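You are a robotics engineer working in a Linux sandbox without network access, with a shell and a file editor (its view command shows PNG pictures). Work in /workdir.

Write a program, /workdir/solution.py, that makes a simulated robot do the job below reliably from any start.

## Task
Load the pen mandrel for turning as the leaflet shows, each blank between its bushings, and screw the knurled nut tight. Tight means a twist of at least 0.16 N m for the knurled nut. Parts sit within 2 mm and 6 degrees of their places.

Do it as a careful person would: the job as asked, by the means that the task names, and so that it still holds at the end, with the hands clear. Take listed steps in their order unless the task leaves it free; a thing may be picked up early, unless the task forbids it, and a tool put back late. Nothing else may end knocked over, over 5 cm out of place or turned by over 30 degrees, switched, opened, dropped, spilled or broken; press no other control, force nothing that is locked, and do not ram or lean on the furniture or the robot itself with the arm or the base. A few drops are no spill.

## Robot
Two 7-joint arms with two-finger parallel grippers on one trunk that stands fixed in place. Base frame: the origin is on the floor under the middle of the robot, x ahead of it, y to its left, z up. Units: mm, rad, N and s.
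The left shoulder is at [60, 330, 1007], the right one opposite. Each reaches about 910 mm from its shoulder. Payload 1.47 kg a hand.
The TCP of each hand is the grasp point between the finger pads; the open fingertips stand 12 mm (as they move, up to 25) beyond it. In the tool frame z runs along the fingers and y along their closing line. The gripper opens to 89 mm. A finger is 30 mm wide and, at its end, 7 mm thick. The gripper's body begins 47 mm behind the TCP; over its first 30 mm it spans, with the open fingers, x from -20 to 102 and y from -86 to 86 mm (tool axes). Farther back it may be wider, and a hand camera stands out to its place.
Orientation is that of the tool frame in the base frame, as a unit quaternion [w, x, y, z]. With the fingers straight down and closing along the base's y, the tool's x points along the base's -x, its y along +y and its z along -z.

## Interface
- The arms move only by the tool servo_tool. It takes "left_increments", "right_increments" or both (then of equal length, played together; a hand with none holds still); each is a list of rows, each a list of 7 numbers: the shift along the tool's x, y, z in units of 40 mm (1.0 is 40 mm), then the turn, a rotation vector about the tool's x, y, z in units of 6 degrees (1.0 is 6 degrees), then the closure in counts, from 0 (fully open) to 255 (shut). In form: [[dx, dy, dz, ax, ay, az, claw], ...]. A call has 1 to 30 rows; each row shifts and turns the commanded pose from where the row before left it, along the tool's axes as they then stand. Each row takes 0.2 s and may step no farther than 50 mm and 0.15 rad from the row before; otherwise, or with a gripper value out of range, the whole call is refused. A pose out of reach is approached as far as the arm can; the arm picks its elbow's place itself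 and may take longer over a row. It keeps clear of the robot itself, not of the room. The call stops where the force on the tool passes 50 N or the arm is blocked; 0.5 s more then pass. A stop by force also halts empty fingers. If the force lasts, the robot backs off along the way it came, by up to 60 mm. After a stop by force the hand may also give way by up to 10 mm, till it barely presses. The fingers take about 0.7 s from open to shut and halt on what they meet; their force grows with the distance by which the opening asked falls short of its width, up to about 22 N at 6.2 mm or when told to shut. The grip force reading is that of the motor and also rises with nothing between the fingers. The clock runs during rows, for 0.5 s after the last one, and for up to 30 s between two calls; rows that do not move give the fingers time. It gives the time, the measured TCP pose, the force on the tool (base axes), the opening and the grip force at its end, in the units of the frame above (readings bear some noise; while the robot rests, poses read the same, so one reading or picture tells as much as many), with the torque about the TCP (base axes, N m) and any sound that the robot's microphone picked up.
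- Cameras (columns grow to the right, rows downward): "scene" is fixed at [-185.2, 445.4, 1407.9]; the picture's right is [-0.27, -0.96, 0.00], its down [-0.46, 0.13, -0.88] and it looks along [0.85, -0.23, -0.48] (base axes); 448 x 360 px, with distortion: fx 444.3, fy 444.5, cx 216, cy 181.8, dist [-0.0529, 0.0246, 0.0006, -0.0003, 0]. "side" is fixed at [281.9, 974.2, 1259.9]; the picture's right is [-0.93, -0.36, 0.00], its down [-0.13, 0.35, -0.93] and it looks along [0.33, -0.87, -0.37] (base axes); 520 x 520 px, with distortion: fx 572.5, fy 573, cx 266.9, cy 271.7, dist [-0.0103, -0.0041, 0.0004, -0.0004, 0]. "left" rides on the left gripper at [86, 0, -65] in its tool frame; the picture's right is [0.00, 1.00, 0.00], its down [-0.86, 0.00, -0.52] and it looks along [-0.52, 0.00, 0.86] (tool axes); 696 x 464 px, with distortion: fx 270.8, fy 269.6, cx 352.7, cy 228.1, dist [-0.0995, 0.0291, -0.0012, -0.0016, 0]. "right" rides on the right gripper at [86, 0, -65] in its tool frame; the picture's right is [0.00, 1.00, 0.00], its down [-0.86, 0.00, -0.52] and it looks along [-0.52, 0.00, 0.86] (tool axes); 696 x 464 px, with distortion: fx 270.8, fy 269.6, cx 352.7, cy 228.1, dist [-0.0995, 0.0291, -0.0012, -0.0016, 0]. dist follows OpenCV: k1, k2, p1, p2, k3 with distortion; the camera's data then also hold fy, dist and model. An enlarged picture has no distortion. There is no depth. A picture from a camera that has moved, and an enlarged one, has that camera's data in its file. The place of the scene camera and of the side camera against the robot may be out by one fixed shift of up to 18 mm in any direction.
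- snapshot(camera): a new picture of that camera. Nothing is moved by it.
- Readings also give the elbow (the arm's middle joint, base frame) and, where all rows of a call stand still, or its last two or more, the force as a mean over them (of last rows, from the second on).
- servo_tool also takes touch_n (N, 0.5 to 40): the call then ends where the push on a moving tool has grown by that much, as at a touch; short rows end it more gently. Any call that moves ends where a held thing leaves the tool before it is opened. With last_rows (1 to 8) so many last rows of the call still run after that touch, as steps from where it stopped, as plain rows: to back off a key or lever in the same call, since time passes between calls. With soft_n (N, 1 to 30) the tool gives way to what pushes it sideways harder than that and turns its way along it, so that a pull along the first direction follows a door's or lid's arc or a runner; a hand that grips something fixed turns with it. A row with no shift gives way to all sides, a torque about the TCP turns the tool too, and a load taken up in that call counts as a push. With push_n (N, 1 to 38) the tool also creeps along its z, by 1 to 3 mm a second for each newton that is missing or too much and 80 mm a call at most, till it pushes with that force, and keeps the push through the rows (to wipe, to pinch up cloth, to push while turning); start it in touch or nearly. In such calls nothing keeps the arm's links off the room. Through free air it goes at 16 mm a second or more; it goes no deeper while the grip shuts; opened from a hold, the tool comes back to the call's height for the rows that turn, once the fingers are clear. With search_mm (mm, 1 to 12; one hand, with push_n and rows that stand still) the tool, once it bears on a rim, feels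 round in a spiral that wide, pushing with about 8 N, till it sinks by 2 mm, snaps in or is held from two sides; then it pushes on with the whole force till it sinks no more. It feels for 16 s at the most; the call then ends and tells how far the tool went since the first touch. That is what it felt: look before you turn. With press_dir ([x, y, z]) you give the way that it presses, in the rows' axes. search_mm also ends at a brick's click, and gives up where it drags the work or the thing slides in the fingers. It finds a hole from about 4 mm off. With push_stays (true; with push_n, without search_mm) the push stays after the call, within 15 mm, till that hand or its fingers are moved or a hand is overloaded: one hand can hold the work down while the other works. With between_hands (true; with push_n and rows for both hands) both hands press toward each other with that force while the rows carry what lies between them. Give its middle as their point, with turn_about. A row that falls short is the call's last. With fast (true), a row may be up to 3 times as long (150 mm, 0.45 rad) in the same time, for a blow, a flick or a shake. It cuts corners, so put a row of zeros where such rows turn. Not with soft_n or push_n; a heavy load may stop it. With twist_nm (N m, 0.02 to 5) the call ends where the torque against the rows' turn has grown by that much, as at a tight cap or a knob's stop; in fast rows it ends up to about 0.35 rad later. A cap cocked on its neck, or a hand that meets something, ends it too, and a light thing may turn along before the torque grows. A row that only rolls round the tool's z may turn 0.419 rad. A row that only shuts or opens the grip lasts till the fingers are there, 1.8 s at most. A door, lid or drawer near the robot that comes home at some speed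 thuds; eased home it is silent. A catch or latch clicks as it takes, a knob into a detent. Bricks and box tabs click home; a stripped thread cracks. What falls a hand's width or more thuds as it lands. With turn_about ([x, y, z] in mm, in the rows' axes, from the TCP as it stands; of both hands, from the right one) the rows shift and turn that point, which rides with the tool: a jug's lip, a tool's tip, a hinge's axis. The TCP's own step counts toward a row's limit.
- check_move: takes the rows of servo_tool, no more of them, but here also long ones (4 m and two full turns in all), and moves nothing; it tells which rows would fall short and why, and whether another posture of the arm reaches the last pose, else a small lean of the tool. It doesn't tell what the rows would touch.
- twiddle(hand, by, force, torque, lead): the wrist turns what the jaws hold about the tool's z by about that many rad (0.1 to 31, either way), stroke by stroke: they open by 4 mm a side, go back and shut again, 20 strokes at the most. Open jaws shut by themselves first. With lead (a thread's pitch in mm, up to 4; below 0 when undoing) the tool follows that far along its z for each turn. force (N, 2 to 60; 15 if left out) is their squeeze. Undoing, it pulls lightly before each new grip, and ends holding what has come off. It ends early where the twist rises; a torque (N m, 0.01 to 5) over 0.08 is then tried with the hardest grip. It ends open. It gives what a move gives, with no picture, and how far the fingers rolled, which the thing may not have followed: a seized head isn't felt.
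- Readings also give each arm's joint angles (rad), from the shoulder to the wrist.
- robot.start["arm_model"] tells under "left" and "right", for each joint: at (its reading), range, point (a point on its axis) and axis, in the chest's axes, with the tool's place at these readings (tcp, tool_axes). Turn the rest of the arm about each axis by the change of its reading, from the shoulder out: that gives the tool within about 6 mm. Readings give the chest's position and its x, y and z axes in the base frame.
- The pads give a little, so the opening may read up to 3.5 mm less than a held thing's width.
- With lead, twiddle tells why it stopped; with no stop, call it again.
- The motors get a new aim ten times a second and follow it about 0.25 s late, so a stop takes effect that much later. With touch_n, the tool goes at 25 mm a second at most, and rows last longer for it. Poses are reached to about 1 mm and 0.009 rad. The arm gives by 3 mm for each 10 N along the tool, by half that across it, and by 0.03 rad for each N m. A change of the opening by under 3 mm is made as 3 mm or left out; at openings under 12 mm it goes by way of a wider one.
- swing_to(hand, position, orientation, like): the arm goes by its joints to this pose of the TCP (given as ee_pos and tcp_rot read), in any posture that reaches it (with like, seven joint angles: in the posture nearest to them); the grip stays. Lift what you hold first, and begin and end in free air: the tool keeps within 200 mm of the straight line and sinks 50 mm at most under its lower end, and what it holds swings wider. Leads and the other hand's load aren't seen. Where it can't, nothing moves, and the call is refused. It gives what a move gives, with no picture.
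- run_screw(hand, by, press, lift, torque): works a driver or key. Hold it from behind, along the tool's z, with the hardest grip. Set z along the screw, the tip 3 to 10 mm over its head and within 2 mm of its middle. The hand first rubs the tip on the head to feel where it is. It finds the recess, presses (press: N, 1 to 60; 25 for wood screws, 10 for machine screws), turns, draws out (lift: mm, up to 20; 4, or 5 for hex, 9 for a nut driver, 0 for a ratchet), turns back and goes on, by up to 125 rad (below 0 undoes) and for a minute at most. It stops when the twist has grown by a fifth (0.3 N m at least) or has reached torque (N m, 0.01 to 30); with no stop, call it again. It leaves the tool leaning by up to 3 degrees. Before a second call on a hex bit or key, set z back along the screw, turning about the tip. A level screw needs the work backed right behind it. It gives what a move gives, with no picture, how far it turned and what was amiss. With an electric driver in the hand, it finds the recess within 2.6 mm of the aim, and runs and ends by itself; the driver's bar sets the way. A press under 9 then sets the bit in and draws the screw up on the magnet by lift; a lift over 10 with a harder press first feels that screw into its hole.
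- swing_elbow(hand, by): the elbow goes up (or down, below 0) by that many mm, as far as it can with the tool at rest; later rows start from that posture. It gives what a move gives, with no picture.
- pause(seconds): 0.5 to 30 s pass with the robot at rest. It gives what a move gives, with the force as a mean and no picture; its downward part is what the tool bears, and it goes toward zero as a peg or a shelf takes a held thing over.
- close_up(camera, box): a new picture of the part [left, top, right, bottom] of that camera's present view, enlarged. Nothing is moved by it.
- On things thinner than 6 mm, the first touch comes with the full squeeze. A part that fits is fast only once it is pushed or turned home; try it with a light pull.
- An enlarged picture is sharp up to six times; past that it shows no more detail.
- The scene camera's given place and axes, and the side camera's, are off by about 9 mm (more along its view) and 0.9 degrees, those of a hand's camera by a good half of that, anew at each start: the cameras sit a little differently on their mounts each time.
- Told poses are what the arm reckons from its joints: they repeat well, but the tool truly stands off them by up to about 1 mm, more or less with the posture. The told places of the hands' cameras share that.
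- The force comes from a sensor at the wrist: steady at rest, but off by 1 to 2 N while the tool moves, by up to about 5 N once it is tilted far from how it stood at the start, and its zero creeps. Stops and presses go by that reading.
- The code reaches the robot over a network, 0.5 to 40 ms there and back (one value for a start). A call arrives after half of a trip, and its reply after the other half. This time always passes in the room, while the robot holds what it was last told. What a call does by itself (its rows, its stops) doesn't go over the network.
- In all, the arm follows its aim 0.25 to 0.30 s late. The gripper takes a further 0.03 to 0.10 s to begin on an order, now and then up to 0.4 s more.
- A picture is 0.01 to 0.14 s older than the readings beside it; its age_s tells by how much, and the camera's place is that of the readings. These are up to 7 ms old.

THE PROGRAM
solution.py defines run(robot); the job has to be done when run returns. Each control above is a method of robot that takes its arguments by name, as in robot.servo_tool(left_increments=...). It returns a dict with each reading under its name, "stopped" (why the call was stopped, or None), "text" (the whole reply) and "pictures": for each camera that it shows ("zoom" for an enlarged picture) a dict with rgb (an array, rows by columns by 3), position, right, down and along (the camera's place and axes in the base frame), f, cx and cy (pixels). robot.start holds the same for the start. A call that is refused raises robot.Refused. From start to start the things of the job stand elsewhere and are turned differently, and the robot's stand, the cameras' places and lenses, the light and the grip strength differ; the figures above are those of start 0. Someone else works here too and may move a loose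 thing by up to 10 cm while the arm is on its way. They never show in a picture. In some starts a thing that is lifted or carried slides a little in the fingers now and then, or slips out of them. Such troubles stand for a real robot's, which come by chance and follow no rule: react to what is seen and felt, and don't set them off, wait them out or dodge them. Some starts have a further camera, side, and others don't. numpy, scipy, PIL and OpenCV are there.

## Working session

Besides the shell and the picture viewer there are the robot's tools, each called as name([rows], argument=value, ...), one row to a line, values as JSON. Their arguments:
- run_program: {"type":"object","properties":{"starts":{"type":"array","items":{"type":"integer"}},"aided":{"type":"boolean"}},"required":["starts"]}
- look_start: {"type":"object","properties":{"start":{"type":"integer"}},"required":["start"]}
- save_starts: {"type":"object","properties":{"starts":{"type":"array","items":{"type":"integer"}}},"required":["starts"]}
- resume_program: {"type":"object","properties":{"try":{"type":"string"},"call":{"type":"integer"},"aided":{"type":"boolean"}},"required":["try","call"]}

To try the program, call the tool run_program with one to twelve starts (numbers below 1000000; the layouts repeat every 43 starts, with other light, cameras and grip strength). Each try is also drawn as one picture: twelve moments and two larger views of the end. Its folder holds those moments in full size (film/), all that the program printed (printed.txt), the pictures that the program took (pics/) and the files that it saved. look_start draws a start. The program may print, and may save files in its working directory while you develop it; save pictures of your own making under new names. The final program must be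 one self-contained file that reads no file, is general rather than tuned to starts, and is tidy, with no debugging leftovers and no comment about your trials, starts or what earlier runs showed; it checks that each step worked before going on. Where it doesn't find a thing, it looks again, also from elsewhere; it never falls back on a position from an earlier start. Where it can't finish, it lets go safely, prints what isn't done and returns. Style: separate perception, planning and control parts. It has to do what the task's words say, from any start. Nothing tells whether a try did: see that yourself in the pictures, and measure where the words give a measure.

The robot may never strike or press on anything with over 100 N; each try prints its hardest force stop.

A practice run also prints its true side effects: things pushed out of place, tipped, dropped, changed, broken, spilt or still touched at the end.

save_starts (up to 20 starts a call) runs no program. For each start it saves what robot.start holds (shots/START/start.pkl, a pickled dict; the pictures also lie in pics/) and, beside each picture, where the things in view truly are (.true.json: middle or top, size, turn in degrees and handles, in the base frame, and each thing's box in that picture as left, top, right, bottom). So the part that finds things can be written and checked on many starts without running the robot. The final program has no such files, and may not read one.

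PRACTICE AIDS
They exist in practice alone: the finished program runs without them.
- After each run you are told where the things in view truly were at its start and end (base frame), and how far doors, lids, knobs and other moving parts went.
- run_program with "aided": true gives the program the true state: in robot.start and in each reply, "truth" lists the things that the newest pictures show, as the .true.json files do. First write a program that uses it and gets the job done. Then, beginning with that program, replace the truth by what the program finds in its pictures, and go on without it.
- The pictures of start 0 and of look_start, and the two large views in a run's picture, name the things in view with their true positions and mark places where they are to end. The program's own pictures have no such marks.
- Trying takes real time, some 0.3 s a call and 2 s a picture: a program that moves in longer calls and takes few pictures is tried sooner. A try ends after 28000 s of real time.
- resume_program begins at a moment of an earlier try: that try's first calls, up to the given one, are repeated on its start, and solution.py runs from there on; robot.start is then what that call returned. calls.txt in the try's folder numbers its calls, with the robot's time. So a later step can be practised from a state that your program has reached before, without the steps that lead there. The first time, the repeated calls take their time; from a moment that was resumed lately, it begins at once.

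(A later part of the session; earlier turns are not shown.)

```bash
cd /workdir && ls && wc -l src/*.py && cat dev/build.sh && cat src/36_parts.py
```

```text
dev
mont.py
pics
runs
shots
solution.py
src
start0
summ.py
v
    23 src/00_head.py
   191 src/10_geometry.py
   357 src/20_models.py
   201 src/30_pictures.py
    80 src/32_mandrel.py
   137 src/34_bench.py
   173 src/36_parts.py
    88 src/38_checks.py
    92 src/40_kinematics.py
   145 src/42_grips.py
   311 src/44_planner.py
   165 src/50_control.py
   116 src/52_observer.py
   241 src/54_handler.py
   145 src/60_job.py
  2465 total
#!/bin/bash
# build.sh [extra files]: concatenates the sources
cd /workdir; cat src/*.py > dev/core.py; cat src/*.py "$@" > solution.py

# ======================================================================================
# Perception: the loose parts
# ======================================================================================

def posed(kind, place, floor, lean, yaw):
    """A part resting on a floor at that place, with its axis `lean` off the vertical toward `yaw`."""
    return kind.rested(place, floor, rotation(yaw * UP) @ rotation(lean * EY))


def postures(kind, leans, step):
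    """(lean, yaw) of the distinct ways in which a part may rest at those leans (degrees)."""
    found = []
    for lean in leans:
        if lean > 90 and kind.reversible:
            continue
        if lean % 180 == 0:
            yaws = np.arange(0, 90, step / 2) if kind.square else [0]
        else:
            yaws = np.arange(0, 180 if lean == 90 and kind.reversible else 360, step)
        found += [(deg(lean), deg(yaw)) for yaw in yaws]
    return found


def colour_score(kind, pose, pictures, bench_tone):
    """The share of the part's visible surface that has its shade."""
    matches = []
    for picture in pictures:
        points = pose.to_world(kind.skin(pose.to_local(picture.eye)))
        points = points[picture.shows(points)]
        if len(points):
            matches.append(kind.shade.match(picture.tones(points) - bench_tone))
    return float(np.concatenate(matches).mean()) if matches else 0.0


def outline_score(kind, pose, picture):
    """From 0 to 1: the share of the model's edges that lie right on edges in the picture, times
    the share of the picture's edges on and about the part that the model, or a gleam along it, accounts for."""
    scale = picture.scale(pose.p)
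    local, normals = picture.outline(kind, pose, min(0.5, 1 / scale))
    if len(local) < 20:
        return 0.0
    pixels, play = picture.project(pose.to_world(local)), 0.7 + 0.3 * scale
    offsets, sureness = nearest_edges(picture, pixels, normals, 3 * play)
    hits = sureness * np.exp(-0.5 * (offsets / play) ** 2)
    ridges, across, weights = picture.ridges
    hull = cv2.convexHull(pixels.astype(np.float32))[:, 0]
    near = ((ridges > hull.min(0) - 2.5 * scale) & (ridges < hull.max(0) + 2.5 * scale)).all(1)
    gaps = KDTree(pixels).query(ridges[near])[0]
    inside = np.array([cv2.pointPolygonTest(hull, ridge, False) > 0 for ridge in ridges[near].tolist()], bool)
    explained = np.exp(-0.5 * (gaps / (play + 0.4)) ** 2)
    axis = (picture.project(pose.to_world(UP)) - picture.project(pose.p)) / scale
    gleam = inside * (not kind.square) * min(1.0, np.linalg.norm(axis) ** 2) * (np.abs(across[near] @ unit(axis)) < 0.3)
    weights = weights[near] * (inside | (gaps < 2.5 * scale)) * (1 - 0.85 * gleam * (1 - explained))
    return float(hits.mean() * (weights @ explained) / max(weights.sum(), 1e-6))


def blobs(image, radius, distance):
    """How much a disc outshines the discs at that distance on both sides of it, whichever way; lines give nothing."""
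    disc = convolved(image, np.hypot(*kernel_axes(radius, 1, 0)) <= radius)
    beside = [ndimage.shift(disc, distance * heading(way)[:2], order=0) for way in deg(np.arange(0, 360, 22.5))]
    return disc - np.minimum(beside[:8], beside[8:]).max(0)


@dataclass
class Sighting:
    part: Part
    score: float


class PartFinder:
    """Finds parts in a survey: colour says where to try, and edges say what is there and how it lies."""
    SURE, LIKELY, POSSIBLE = 0.38, 0.24, 0.16
    # leans in degrees, how much a sighting of them counts, and at how many places they are tried
    POSTURES = (((0,), 1.0, 10), ((90,), 0.95, 8), ((180,), 0.85, 8), ((20, 40, 60, 75, 105, 120, 140, 160), 0.8, 3))

    def __init__(self, survey):
        self.survey, self.scene = survey, survey.scene
        self.on_bench = survey.area(self.scene.fixtures, 40)

    def places(self, kind, taken, count):
        """Where the kind's shade stands out from its surroundings, best first."""
        plan = self.survey.plan
        tops = [solid.distance(plan.points + 8 * UP) < 8 for solid in self.scene.platforms()]
        weights = {11: 1, 28: 1, 45: 1} if kind.square else {11: 1, 28: np.where(np.any(tops, axis=0), 1, 0.5)}
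        sizes = np.array([kind.radius, kind.length / 2 + kind.radius + 6]) / plan.step
        merit = self.on_bench * np.max([weight * blobs(self.survey.highlights(kind.shade, lift, 80 if kind.square else 38), *sizes)
                                        for lift, weight in weights.items()], axis=0)
        for solid in taken:
            merit *= solid.distance(np.dstack([plan.points[..., :2], np.full(merit.shape, solid.pose.p[2])])) > 3
        places = []
        while len(places) < count and merit.max() > 0.03:
            places.append(plan.points[np.unravel_index(merit.argmax(), merit.shape)])
            merit[np.linalg.norm(plan.points - places[-1], axis=-1) < kind.radius + kind.length / 4] = 0
        return places

    def appraise(self, kind, pose, pictures):
        """How well the pictures bear out the part; each of them may be a little out of line."""
        colour = colour_score(kind, pose, pictures, self.survey.bench_tone)
        outlines = [outline_score(kind, aligned(kind, pose, picture), picture) for picture in pictures]
        return float(np.mean([score for score in outlines if score] or [0.0])) * min(1.0, 0.3 + colour / 0.5)

    def could_rest(self, part, taken):
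        """Whether the part is level, or has something to lean on."""
        props = self.scene.fixed_solids()[1:] + taken
        return is_level(part.pose) or any(solid.distance(part.pose.p) < part.kind.diagonal / 2 + 3 for solid in props)

    def fit(self, kind, place, leans, pictures):
        """The best sighting of the kind near the place, among those leans."""
        fineness = 1.0 if max((picture.scale(place) for picture in pictures), default=0) < 2.5 else 0.65
        slack = span(kind.length / 4 + 3, fineness * (1.4 if kind.square else 1.0))
        step, shifts, trials = 3.5 if kind.square else 2.0, grid(slack, slack, [0]), []
        for floor in self.scene.floors(place, kind.length / 2 + 5):
            for lean, yaw in postures(kind, leans, 15 if kind.square else 22.5):
                trials.append(search(kind, [posed(kind, place, floor, lean, yaw)], pictures, shifts, step))
        sightings = [Sighting(None, 0.0)]
        for guess, _ in sorted(trials, key=lambda trial: -trial[1])[:4]:
            pose = settled(kind, guess, pictures, fineness * np.array([1.8, 1.2, 0.9]))
            if is_level(guess) or not is_level(pose, deg(9)):
                sightings.append(Sighting(Part(kind, pose), self.appraise(kind, pose, pictures)))
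        return max(sightings, key=lambda sighting: sighting.score)

    def identify(self, kind, places, pictures_of, taken, enough):
        """The best sighting at any of the places; the usual ways to rest are tried first."""
        best = Sighting(None, 0.0)
        for leans, weight, count in self.POSTURES:
            for place in places[:count]:
                sighting = self.fit(kind, place, leans, pictures_of(place))
                if sighting.part and all(solid.distance(sighting.part.pose.p) > 2 for solid in taken):
                    sighting.score *= weight if self.could_rest(sighting.part, taken) else 0.7 * weight
                    best = max(best, sighting, key=lambda other: other.score)
                if best.score > enough:
                    return best
        return best

    def find_all(self, kinds):
        """A sighting for each of the kinds that can be made out; the showiest are looked for first."""
        found = []
        for kind in sorted(kinds, key=(LONG_BLANK, NUT, BRASS_BUSHING, SHORT_BLANK, SPACER, BLACK_BUSHING, STEEL_BUSHING).index):
            taken = [other.part.solid() for other in found] + [self.scene.column()]
            sighting = self.identify(kind, self.places(kind, taken, 10), self.survey.pictures_of, taken, self.SURE)
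            if sighting.score > self.POSSIBLE:
                found.append(sighting)
        return found


def is_level(pose, tolerance=0.01):
    """Whether the part stands or lies flat."""
    return abs(wrap(np.arccos(np.clip(pose.R[2, 2], -1, 1)), np.pi / 2)) < tolerance


def toppled(R):
    """The nearest axes with which a part stands or lies flat."""
    tipping = wrap(np.arccos(np.clip(R[2, 2], -1, 1)), np.pi / 2)
    return rotation(-tipping * heading(azimuth_of(R[:, 2]) + np.pi / 2)) @ R


def aligned(kind, pose, picture):
    """The pose shifted a little across the line of sight, to where this one picture has it."""
    axes = picture.camera.R
    pose, _ = search(kind, [pose], [picture], grid(span(1.6, 0.4), span(1.6, 0.4), [0]) @ axes.T)
    return refine(kind, pose, [picture], [0.25, 0.25, 0, 0, 0, 0], axes, (0.8,), 1.0)


def settled(kind, pose, pictures, reaches):
    """The pose refined on the pictures, in the ways that a part resting like this is free."""
    rise = abs(pose.R[2, 2])
    if rise > 0.999:
        return refine(kind, pose, pictures, [2, 2, 0.7, 0, 0, 0.1 * kind.square], reaches=reaches, step=1.0)
    axes = rotation(azimuth_of(pose.R[:, 2]) * UP)
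    freedom = [2, 2, 0.7, 0, 0, 0.15] if rise < 0.001 else [2, 2, 3, 0.1 * kind.square, 0.15, 0.15]
    return refine(kind, pose, pictures, freedom, axes, reaches, step=1.0)
```

```bash
cd /workdir && cat src/44_planner.py src/60_job.py
```

```text
# ======================================================================================
# Planning: taking a part and bringing it somewhere
# ======================================================================================

@dataclass
class Hold:
    """A part between the fingers: its pose in the tool frame, and its width there."""
    kind: Kind
    pose: Pose
    width: float
    loose: bool = False     # the pose and the width are only roughly known

    def tool_for(self, part_pose):
        return part_pose @ self.pose.inverse()


def squared(hold):
    """The held part's axes when it is upright and turned so that the fingers close along y, if they can."""
    closing, along = hold.pose.R[1], hold.pose.R[2]
    return rotation((np.pi / 2 - azimuth_of(closing) if abs(closing[2]) < 0.7 else -azimuth_of(-along)) * UP)


@dataclass
class Stance:
    """A tool pose at a part, and the way down to it from above."""
    hold: Hold
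    tool: Pose
    opening: float
    cost: float
    drop: float = 0.0           # how far the part is still to go when let go here
    way: list = None            # poses from the height of travel to one straight over the tool pose
    joints: np.ndarray = None   # those of the first of them

    @property
    def part_pose(self):
        return self.tool @ self.hold.pose

    def over(self, point, height, back=0.0):
        """The tool pose shifted till the part's lower end is that high over the point and that far toward the hand."""
        lower_end = self.part_pose.to_world([0, 0, -self.hold.kind.length / 2])
        return self.tool.shifted(point + height * UP - back * heading(hand_azimuth(self.tool)) - lower_end)


@dataclass
class Transfer:
    taking: Stance
    placing: Stance
    threads: bool   # onto the rod, not to a better place on the bench

    @property
    def cost(self):
        return self.taking.cost + self.placing.cost


class Planner:
    """Finds how to take a part and where to bring it, for one arm and the scene as it is known."""
    THREADING_TILTS = tuple(deg([45, 50, 56, 62, 70, 80, 90]))
    OTHER_TILTS = tuple(deg([-25, -12, 0, 12, 25, 35, 45, 56, 62, 70, 80, 90, 105, 120, 135]))
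    PLAYS = (16.0, 11.0, 7.0, 5.0)                 # how much wider than a part the fingers may open to take it
    SLIDES = (0, 3, 6, 10, 15, 20, 30, 45, 60)     # heights over its seat from which a part may be let slide
    DROPS = (0, 1.5, 3, 5)                         # the same over the bench
    LIFTS = ((20, 35, 55), (80, 110))              # heights by which a part may be lifted to cross the bench: good, fair
    STRAINED = 11.0                                # the cost above which a part is first brought to a better place

    def __init__(self, chain, scene):
        self.chain, self.scene, self.failures = chain, scene, []

    def travel_height(self, kind=None):
        return self.scene.tip[2] + (120 if kind and kind.square else 95)

    def posture(self, pose):
        """Joint angles for a pose high over the bench that keep the arm off the room; None if there are none."""
        joints = self.chain.solve(pose)
        return joints if joints is not None and arm_clearance(self.chain, [joints], self.scene.solids()) > 5 else None

    def awkwardness(self, tool):
        return 0.6 * abs(wrap(hand_azimuth(tool) - self.chain.outward(tool.p)))

    def ways_down(self, stance):
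        """Straight down; off the rod also with the fingers first swung away from the robot, which brings the wrist nearer."""
        tool, outward = stance.tool, self.chain.outward(stance.tool.p)
        high = tool.at_height(self.travel_height(stance.hold.kind))
        yield [high]
        if high.p[2] - tool.p[2] > 180 and flat_distance(stance.part_pose.p, self.scene.tip) > 20:
            for swing, lift in ((20, 120), (35, 85), (50, 85)):
                yield [high.nudged(np.r_[0, 0, 0, -deg(swing) * heading(outward + np.pi / 2)]), tool.shifted(lift * UP)]

    def reach(self, stance, solids):
        """Adds the way down to the stance, and its cost; False if the arm cannot follow any."""
        postures = self.chain.solutions(stance.tool)
        if not postures or any(hand_clearance(stance.tool.shifted(lift * UP), stance.opening, solids) < 0 for lift in (20, 45, 75, 110)):
            return False
        for (detours, way), joints in product(enumerate(self.ways_down(stance)), postures):
            path = self.chain.track(along([stance.tool, *way[::-1]], 30.0), joints)
            if path is None:
                continue
            travel, room = np.abs(np.diff(path, axis=0)).sum(0), arm_clearance(self.chain, path[::2], solids)
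            if travel.max() < 1.6 and room > 3 and all(hand_clearance(pose, stance.opening, solids) > 8 for pose in along(way, 50.0) if detours):
                stance.way, stance.joints = way, path[-1]
                stance.cost += 2.0 * max(0.0, travel.max() - 1.0) + 2.0 * max(0.0, 0.7 - path[:, 3].min()) + 0.2 * max(0.0, 20 - room) + 0.5 * detours
                return True
        return False

    def cheapest(self, stances, solids):
        """Of the stances, the cheapest that the arm can reach; None if there is none."""
        best = None
        for stance in sorted(stances, key=lambda stance: stance.cost):
            if best and stance.cost >= best.cost:
                break
            if self.reach(stance, solids) and not (best and best.cost <= stance.cost):
                best = stance
        return best

    # ---- taking

    def takings(self, handle, tilt, solids):
        """Stances in which the hand fits round the handle at that tilt."""
        near = [solid for solid in solids if solid.distance(handle.frame.p) < 45 + handle.width / 2]
        options, stances = grips(handle.width, handle.length, tilt), []
        R = handle.frame.R @ options[0].tool.R
        places, costs = handle.frame.to_world([grip.tool.p for grip in options]), np.array([grip.cost for grip in options])
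        for play in self.PLAYS:
            opening = handle.width + play
            fingers = np.vstack([finger_points(opening), finger_points(handle.length if handle.loose else handle.width)]) @ R.T
            for count in (8, len(options)):
                room = room_at(places[:count], fingers, near)
                fitting = np.where(room > 0, costs[:count] + 1.5 * np.maximum(0, 2.4 - room), np.inf)
                if fitting.min() < costs[min(count, len(costs) - 1)] + 0.3:
                    break
            for _ in range(3):
                best = fitting.argmin()
                if np.isinf(fitting[best]):
                    break
                tool = Pose(places[best], R)
                room = hand_clearance(tool.shifted(2.5 * UP), opening, solids)
                if room > LEAST_CLEARANCE:
                    cost = fitting[best] + 0.25 * (16 - play) + 1.2 * max(0, GOOD_CLEARANCE - room) + self.awkwardness(tool) + self.ill_repute(tool)
                    hold = Hold(handle.part.kind, tool.inverse() @ handle.part.pose, handle.width, handle.loose)
                    stances.append(Stance(hold, tool, opening, cost + handle.loose * 0.2 * (handle.width - handle.length)))
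                    if room > GOOD_CLEARANCE - 1:
                        return stances
                    break
                fitting[np.linalg.norm(places[:count] - places[best], axis=1) < 6] = np.inf
        return stances

    def ill_repute(self, tool):
        """The cost of being much like a tool pose in which taking a part has failed."""
        return sum(6.0 for other in self.failures if np.linalg.norm(other.p - tool.p) < 30 and turn_between(other.R, tool.R) < deg(25))

    def best_pair(self, part, part_handles, tilts, placing):
        """The cheapest (taking, placing) stances that share a hold; None if there are none."""
        solids, ways, goals, best = self.scene.solids(without=part), [], {}, (np.inf, None)
        for handle in part_handles:
            for tilt in tilts:
                options = grips(handle.width, handle.length, tilt)
                tool = handle.frame @ options[0].tool
                if tool.R[2, 2] < -0.4 and abs(tool.R[2, 1]) < 0.5 and tool.R[2, 0] > -0.62:
                    ways.append((options[0].cost + self.awkwardness(tool), handle, tilt))
        for bound, handle, tilt in sorted(ways, key=lambda way: way[0]):
            if bound >= best[0]:
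                break
            for taking in self.takings(handle, tilt, solids):
                if taking.cost >= best[0]:
                    continue
                key = tuple(np.round(np.r_[taking.hold.pose.p, taking.hold.pose.R[:, 2]], 2))
                if key not in goals:
                    goals[key] = placing(taking.hold, solids)
                goal = goals[key]
                if goal and taking.cost + goal.cost < best[0] and self.reach(taking, solids) and taking.cost + goal.cost < best[0]:
                    best = (taking.cost + goal.cost, (taking, goal))
        return best[1]

    # ---- placing

    def lowered(self, hold, target, drops, solids, room=LEAST_CLEARANCE):
        """The lowest stance, of those `drops` over the target, in which the hand has room to let go; None if there is none."""
        tool, opening = hold.tool_for(target), hold.width + RELEASE_PLAY
        if tool.R[2, 2] > 0.1 or tool.R[2, 0] < -0.65 or self.awkwardness(tool) > 0.6 * deg(155):
            return None
        for drop in drops:
            lifted = tool.shifted(drop * UP)
            if all(hand_clearance(lifted, gap, solids) > room for gap in (opening, hold.width)):
                return Stance(hold, lifted, opening, self.awkwardness(tool), drop)
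        return None

    def seating(self, hold, spin, solids, room=LEAST_CLEARANCE):
        """The stance in which to let go of the held part on the rod, turned by `spin`; None if there is no room."""
        kind, goal = hold.kind, self.scene.goal()
        depth = self.scene.tip[2] - (goal.p[2] - kind.length / 2)
        slides = [slide for slide in self.SLIDES if slide <= (10 if kind.square else max(0, depth - 7))]
        stance = self.lowered(hold, goal @ yawed([0, 0, 0], spin), slides, solids, room)
        if stance:
            stance.cost += 0.08 * stance.drop + 2.0 * kind.square * max(0, stance.drop - 3)
        return stance

    def seatings(self, hold, solids):
        """The stances, all round the rod, in which the hand has room to let go of the held part."""
        stances = [self.seating(hold, spin, solids) for spin in deg(np.arange(0, 360, 90 if hold.kind.square else 30))]
        return [stance for stance in stances if stance and self.awkwardness(stance.tool) < 0.6 * deg(125)]

    def threading(self, hold, solids):
        """The best stance in which to let go of the held part on the rod; None if there is none."""
        return self.cheapest(self.seatings(hold, solids), solids)

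    def turning(self, nut):
        """The stance from straight above, with the pads over the whole knurl, in which the wrist turns the nut."""
        width, middle = 2 * NUT.radius, nut.pose.to_world(NUT.level(NUT.band[0] - 1.5) * UP)
        tool = Pose(middle + fingertip_reach(width) * UP, facing(self.chain.outward(middle), 0))
        stance = Stance(Hold(NUT, tool.inverse() @ nut.pose, width), tool, width + 20, 0.0)
        return stance if self.reach(stance, self.scene.solids()) else None

    def regripping(self, part):
        """A stance in which to take hold of a part that is caught on the rod; None if there is none."""
        pair = self.best_pair(part, handles(part), self.THREADING_TILTS, self.threading)
        return pair and pair[0]

    def roomy_places(self, solids, count=3):
        """Places on the bare bench, well within reach, with the most room round them."""
        places = self.scene.bare
        room = np.min([solid.distance(places + 10 * UP) for solid in solids[1:]], axis=0)
        distance = np.hypot(*(places - self.chain.shoulder)[:, :2].T)
        merit, found = np.minimum(room, 90) - 0.25 * np.abs(distance - 570) - 1000 * (room < 35), []
        while len(found) < count and merit.max() > -500:
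            found.append(places[merit.argmax()])
            merit[np.linalg.norm(places - found[-1], axis=1) < 80] = -np.inf
        return found

    def setting_down(self, hold, solids, attitudes, drops):
        """The best stance in which to leave the held part on the bench with one of these sets of axes,
        turned about the vertical at will; None if there is none."""
        kind = hold.kind
        for place in self.roomy_places(solids):
            stances = []
            for R, yaw in product(attitudes, np.arange(0, 2 * np.pi, deg(30))):
                part = Part(kind, kind.rested(place, self.scene.bench, rotation(yaw * UP) @ R))
                stance = self.lowered(hold, part.pose, drops, solids)
                if stance:
                    next_turn = abs(wrap(azimuth_of(part.axis) - self.chain.outward(place))) * np.sin(part.lean)
                    stance.cost += 0.8 * stance.drop + 0.8 * next_turn * (not kind.reversible) + 8 * abs(wrap(part.lean, np.pi / 2))
                    stances.append(stance)
            best = self.cheapest(stances, solids)
            if best or not stances:
                return best
        return None

    def standing(self, hold, solids):
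        return self.setting_down(hold, solids, [squared(hold)], self.DROPS)

    def laying(self, hold, solids):
        """A round part may be let go a little short of lying flat."""
        leans = deg([90] if hold.kind.square else [90, 105])
        attitudes = [rotation(lean * EY) @ rotation(turn * UP) @ squared(hold) for lean, turn in grid(leans, [0, np.pi])]
        return self.setting_down(hold, solids, attitudes, self.DROPS)

    def dumping(self, hold, solids, R=None):
        """Anyhow: with these axes of the part, or else with the fingers pointing down."""
        return self.setting_down(hold, solids, [facing(0, deg(20)) @ hold.pose.R if R is None else R], range(0, 40, 3))

    def transfer(self, part):
        """Onto the rod if that can be done in one go, else a step toward it; None if the part cannot be taken."""
        def plan(part_handles, placing, threads=False):
            pair = self.best_pair(part, part_handles, self.THREADING_TILTS if threads else self.OTHER_TILTS, placing)
            return pair and Transfer(*pair, threads)

        direct = plan(handles(part), self.threading, threads=True)
        if direct and direct.cost < self.STRAINED:
            return direct
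        for part_handles, placing in ((handles(part), self.standing), (handles(part) + end_handles(part), self.laying)):
            detour = plan(part_handles, placing)
            if detour and not (direct and direct.cost < detour.cost + 4):
                return detour
        return direct or plan(loose_handles(part), partial(self.dumping, R=part.pose.R))

    # ---- carrying

    def routes(self, start, placing, threads):
        """Ways from the pose to over the stance: across the bench, and for the rod up beside it and over its end."""
        if not threads:
            yield [start, placing.tool.at_height(max(start.p[2], placing.tool.p[2] + 40))]
            return
        over = placing.over(self.scene.tip, 40, placing.hold.kind.radius + 14)
        for back, R in ((60, over.R), (130, over.R), (150, start.R)):
            top = placing.over(self.scene.tip, 40, back)
            yield [start, Pose([*top.p[:2], start.p[2]], R), top, over]

    def low_routes(self, hold, tool, joints, transfer):
        """Clear routes for the held part from the tool pose, the low ones first, each with the stance that it leads to."""
        scene, solids = self.scene, self.scene.solids()
        placings = self.seatings(hold, solids) if transfer.threads else [transfer.placing]
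        placings.sort(key=lambda stance: stance.cost + 0.5 * turn_between(stance.tool.R, tool.R))
        obstacles = solids + [scene.column()]
        for lifts, placing in product(self.LIFTS, placings):
            if not (placing.way or self.reach(placing, solids)) or placing.cost > transfer.placing.cost + 3:
                continue
            for alike in zip(*(self.routes(tool.shifted(lift * UP), placing, transfer.threads) for lift in lifts)):
                route = next((route for route in alike if self.has_room(hold, route[:3], obstacles)), None)
                if route and self.is_smooth([tool, *route, *placing.way[::-1]], joints, solids):
                    yield route, placing

    @staticmethod
    def has_room(hold, route, solids):
        """Whether the hand and its part keep well clear of the solids all along the route."""
        body = hold.pose.to_world(Box(Pose([0, 0, 0]), hold.kind.solid().half).surface(5.0))
        return all(min(clearance(pose.to_world(body), 0.0, solids), hand_clearance(pose, hold.width, solids)) > 8
                   for pose in along(route, 12.0))

    def is_smooth(self, route, joints, solids):
        """Whether the arm, from these joint angles, gets along the route well clear of the solids and with no quick turn of a joint."""
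        path = self.chain.track(along(route, 25.0), joints)
        return path is not None and np.abs(np.diff(path, axis=0)).max() < 0.35 and arm_clearance(self.chain, path[2:], solids) > 20


# ======================================================================================
# The job
# ======================================================================================

class Job:
    SETBACKS = 8    # how often it may go wrong with one part before the job is given up
    CAUGHT = 3.2    # a part that shows this much higher than those below it did is not home

    def __init__(self, robot):
        self.robot = robot
        self.arms = [Arm(robot, side) for side in ("left", "right")]
        self.observer = self.handler = self.planner = self.scene = None
        self.heights = [0.0]    # how far over their seats the collar and the loaded parts showed

    def park(self, first, second):
        """Parks the first arm; if the second is in its way, that one too."""
        if not first.park():
            second.park()
            first.park()

    def mandrel_guesses(self):
        """Where the mandrel may be: by the first pictures, then by each hand's look round."""
        yield from spot_mandrel([Picture(shot) for shot in self.robot.start["pictures"].values()])
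        for arm, idle in (self.arms, self.arms[::-1]):
            self.park(idle, arm)
            yield from spot_mandrel(Observer(arm).look_round())

    def set_out(self):
        """Finds the mandrel, and picks the arm that is nearer to it."""
        for guess in self.mandrel_guesses():
            arm, idle = sorted(self.arms, key=lambda arm: flat_distance(arm.chain.shoulder, guess.p))
            self.park(idle, arm)
            self.observer = Observer(arm)
            mandrel = self.observer.measure_mandrel(guess)
            if mandrel:
                self.scene = Scene(mandrel)
                self.planner = Planner(arm.chain, self.scene)
                self.handler = Handler(arm, self.planner)
                return
        raise Trouble("the mandrel was not found")

    def load(self):
        """Loads part after part; after a setback it first takes stock."""
        setbacks = 0
        while self.scene.loaded < len(STACK):
            try:
                if not (setbacks or self.scene.parts):
                    self.observer.survey(self.planner)
                if not (setbacks and self.take_stock()):
                    self.fetch()
                self.finish()
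                self.scene.loaded, setbacks = self.scene.loaded + 1, 0
            except (Trouble, self.robot.Refused):
                setbacks += 1
                if setbacks > self.SETBACKS:
                    raise

    def take_stock(self):
        """Empties the hand and looks again; True if the next part turns out to be on the rod."""
        self.empty_hand()
        if self.observer.next_on_rod(self.planner) is not None:
            return True
        self.observer.survey(self.planner)
        return False

    def empty_hand(self):
        hold = self.handler and self.handler.hold
        if hold:
            solids = self.scene.solids()
            stance = self.planner.standing(hold, solids) or self.planner.dumping(hold, solids)
            if stance is None:
                raise Trouble(f"there is no room to put the {hold.kind.name} down")
            with self.handler.visit(stance):
                self.handler.set_down(stance)

    def next_transfer(self):
        """The part to take next and the plan for it; of two alike, the one nearer to the rod."""
        kind = STACK[self.scene.loaded]
        parts = [part for part in self.scene.parts if part.kind is kind]
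        for part in sorted(parts, key=lambda part: flat_distance(part.pose.p, self.scene.tip)):
            if not self.observer.confirm(self.planner, part):
                self.scene.parts.remove(part)
                continue
            transfer = self.planner.transfer(part)
            if transfer:
                return part, transfer
        raise Trouble(f"the {kind.name} cannot be {'taken where it lies' if parts else 'found'}")

    def fetch(self):
        """Brings the next part onto the rod, if need be by way of better places on the bench."""
        for _ in range(8):
            part, transfer = self.next_transfer()
            if self.handler.shift(part, transfer):
                if transfer.threads:
                    return
                self.observer.vouch_for(self.scene.parts[-1])
        raise Trouble(f"the {STACK[self.scene.loaded].name} cannot be got into a good hold")

    def on_rod(self):
        """The next part as it shows on the rod, and how far it is from home."""
        scene, kind, height = self.scene, STACK[self.scene.loaded], self.observer.next_on_rod(self.planner)
        if height is None:
            raise Trouble(f"the {kind.name} is not on the rod")
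        gap = height - np.median(self.heights)
        self.heights += [height] * int(gap < self.CAUGHT)
        return Part(kind, scene.seat(scene.loaded).shifted(gap * UP)), gap

    def finish(self):
        """Sees to it that the part on the rod is home, and the nut tight."""
        part, gap = self.on_rod()
        if part.kind is NUT or gap >= self.CAUGHT:
            stance = (self.planner.turning if part.kind is NUT else self.planner.regripping)(part)
            if stance is None:
                raise Trouble(f"the {part.kind.name} cannot be reached on the rod")
            if part.kind is NUT:
                self.handler.tighten(stance)
            else:
                self.handler.reseat(part, stance)
            if self.on_rod()[1] > self.CAUGHT + 1:
                raise Trouble(f"the {part.kind.name} does not go home")

    def report(self, reason):
        left = STACK[self.scene.loaded if self.scene else 0:]
        print(f"Not done: {reason}. Still to be fitted: {', '.join(kind.name for kind in left)}.")

    def retire(self):
        """Leaves nothing in the hand, and both hands clear of the work."""
        for step in [self.empty_hand] + [arm.park for arm in self.arms]:
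            try:
                step()
            except (Trouble, self.robot.Refused) as trouble:
                print(f"Not cleared away: {trouble}.")


def run(robot):
    job = Job(robot)
    try:
        job.set_out()
        job.load()
        print("The mandrel is loaded and its nut is tight.")
    except (Trouble, robot.Refused) as trouble:
        job.report(trouble)
    job.retire()
```

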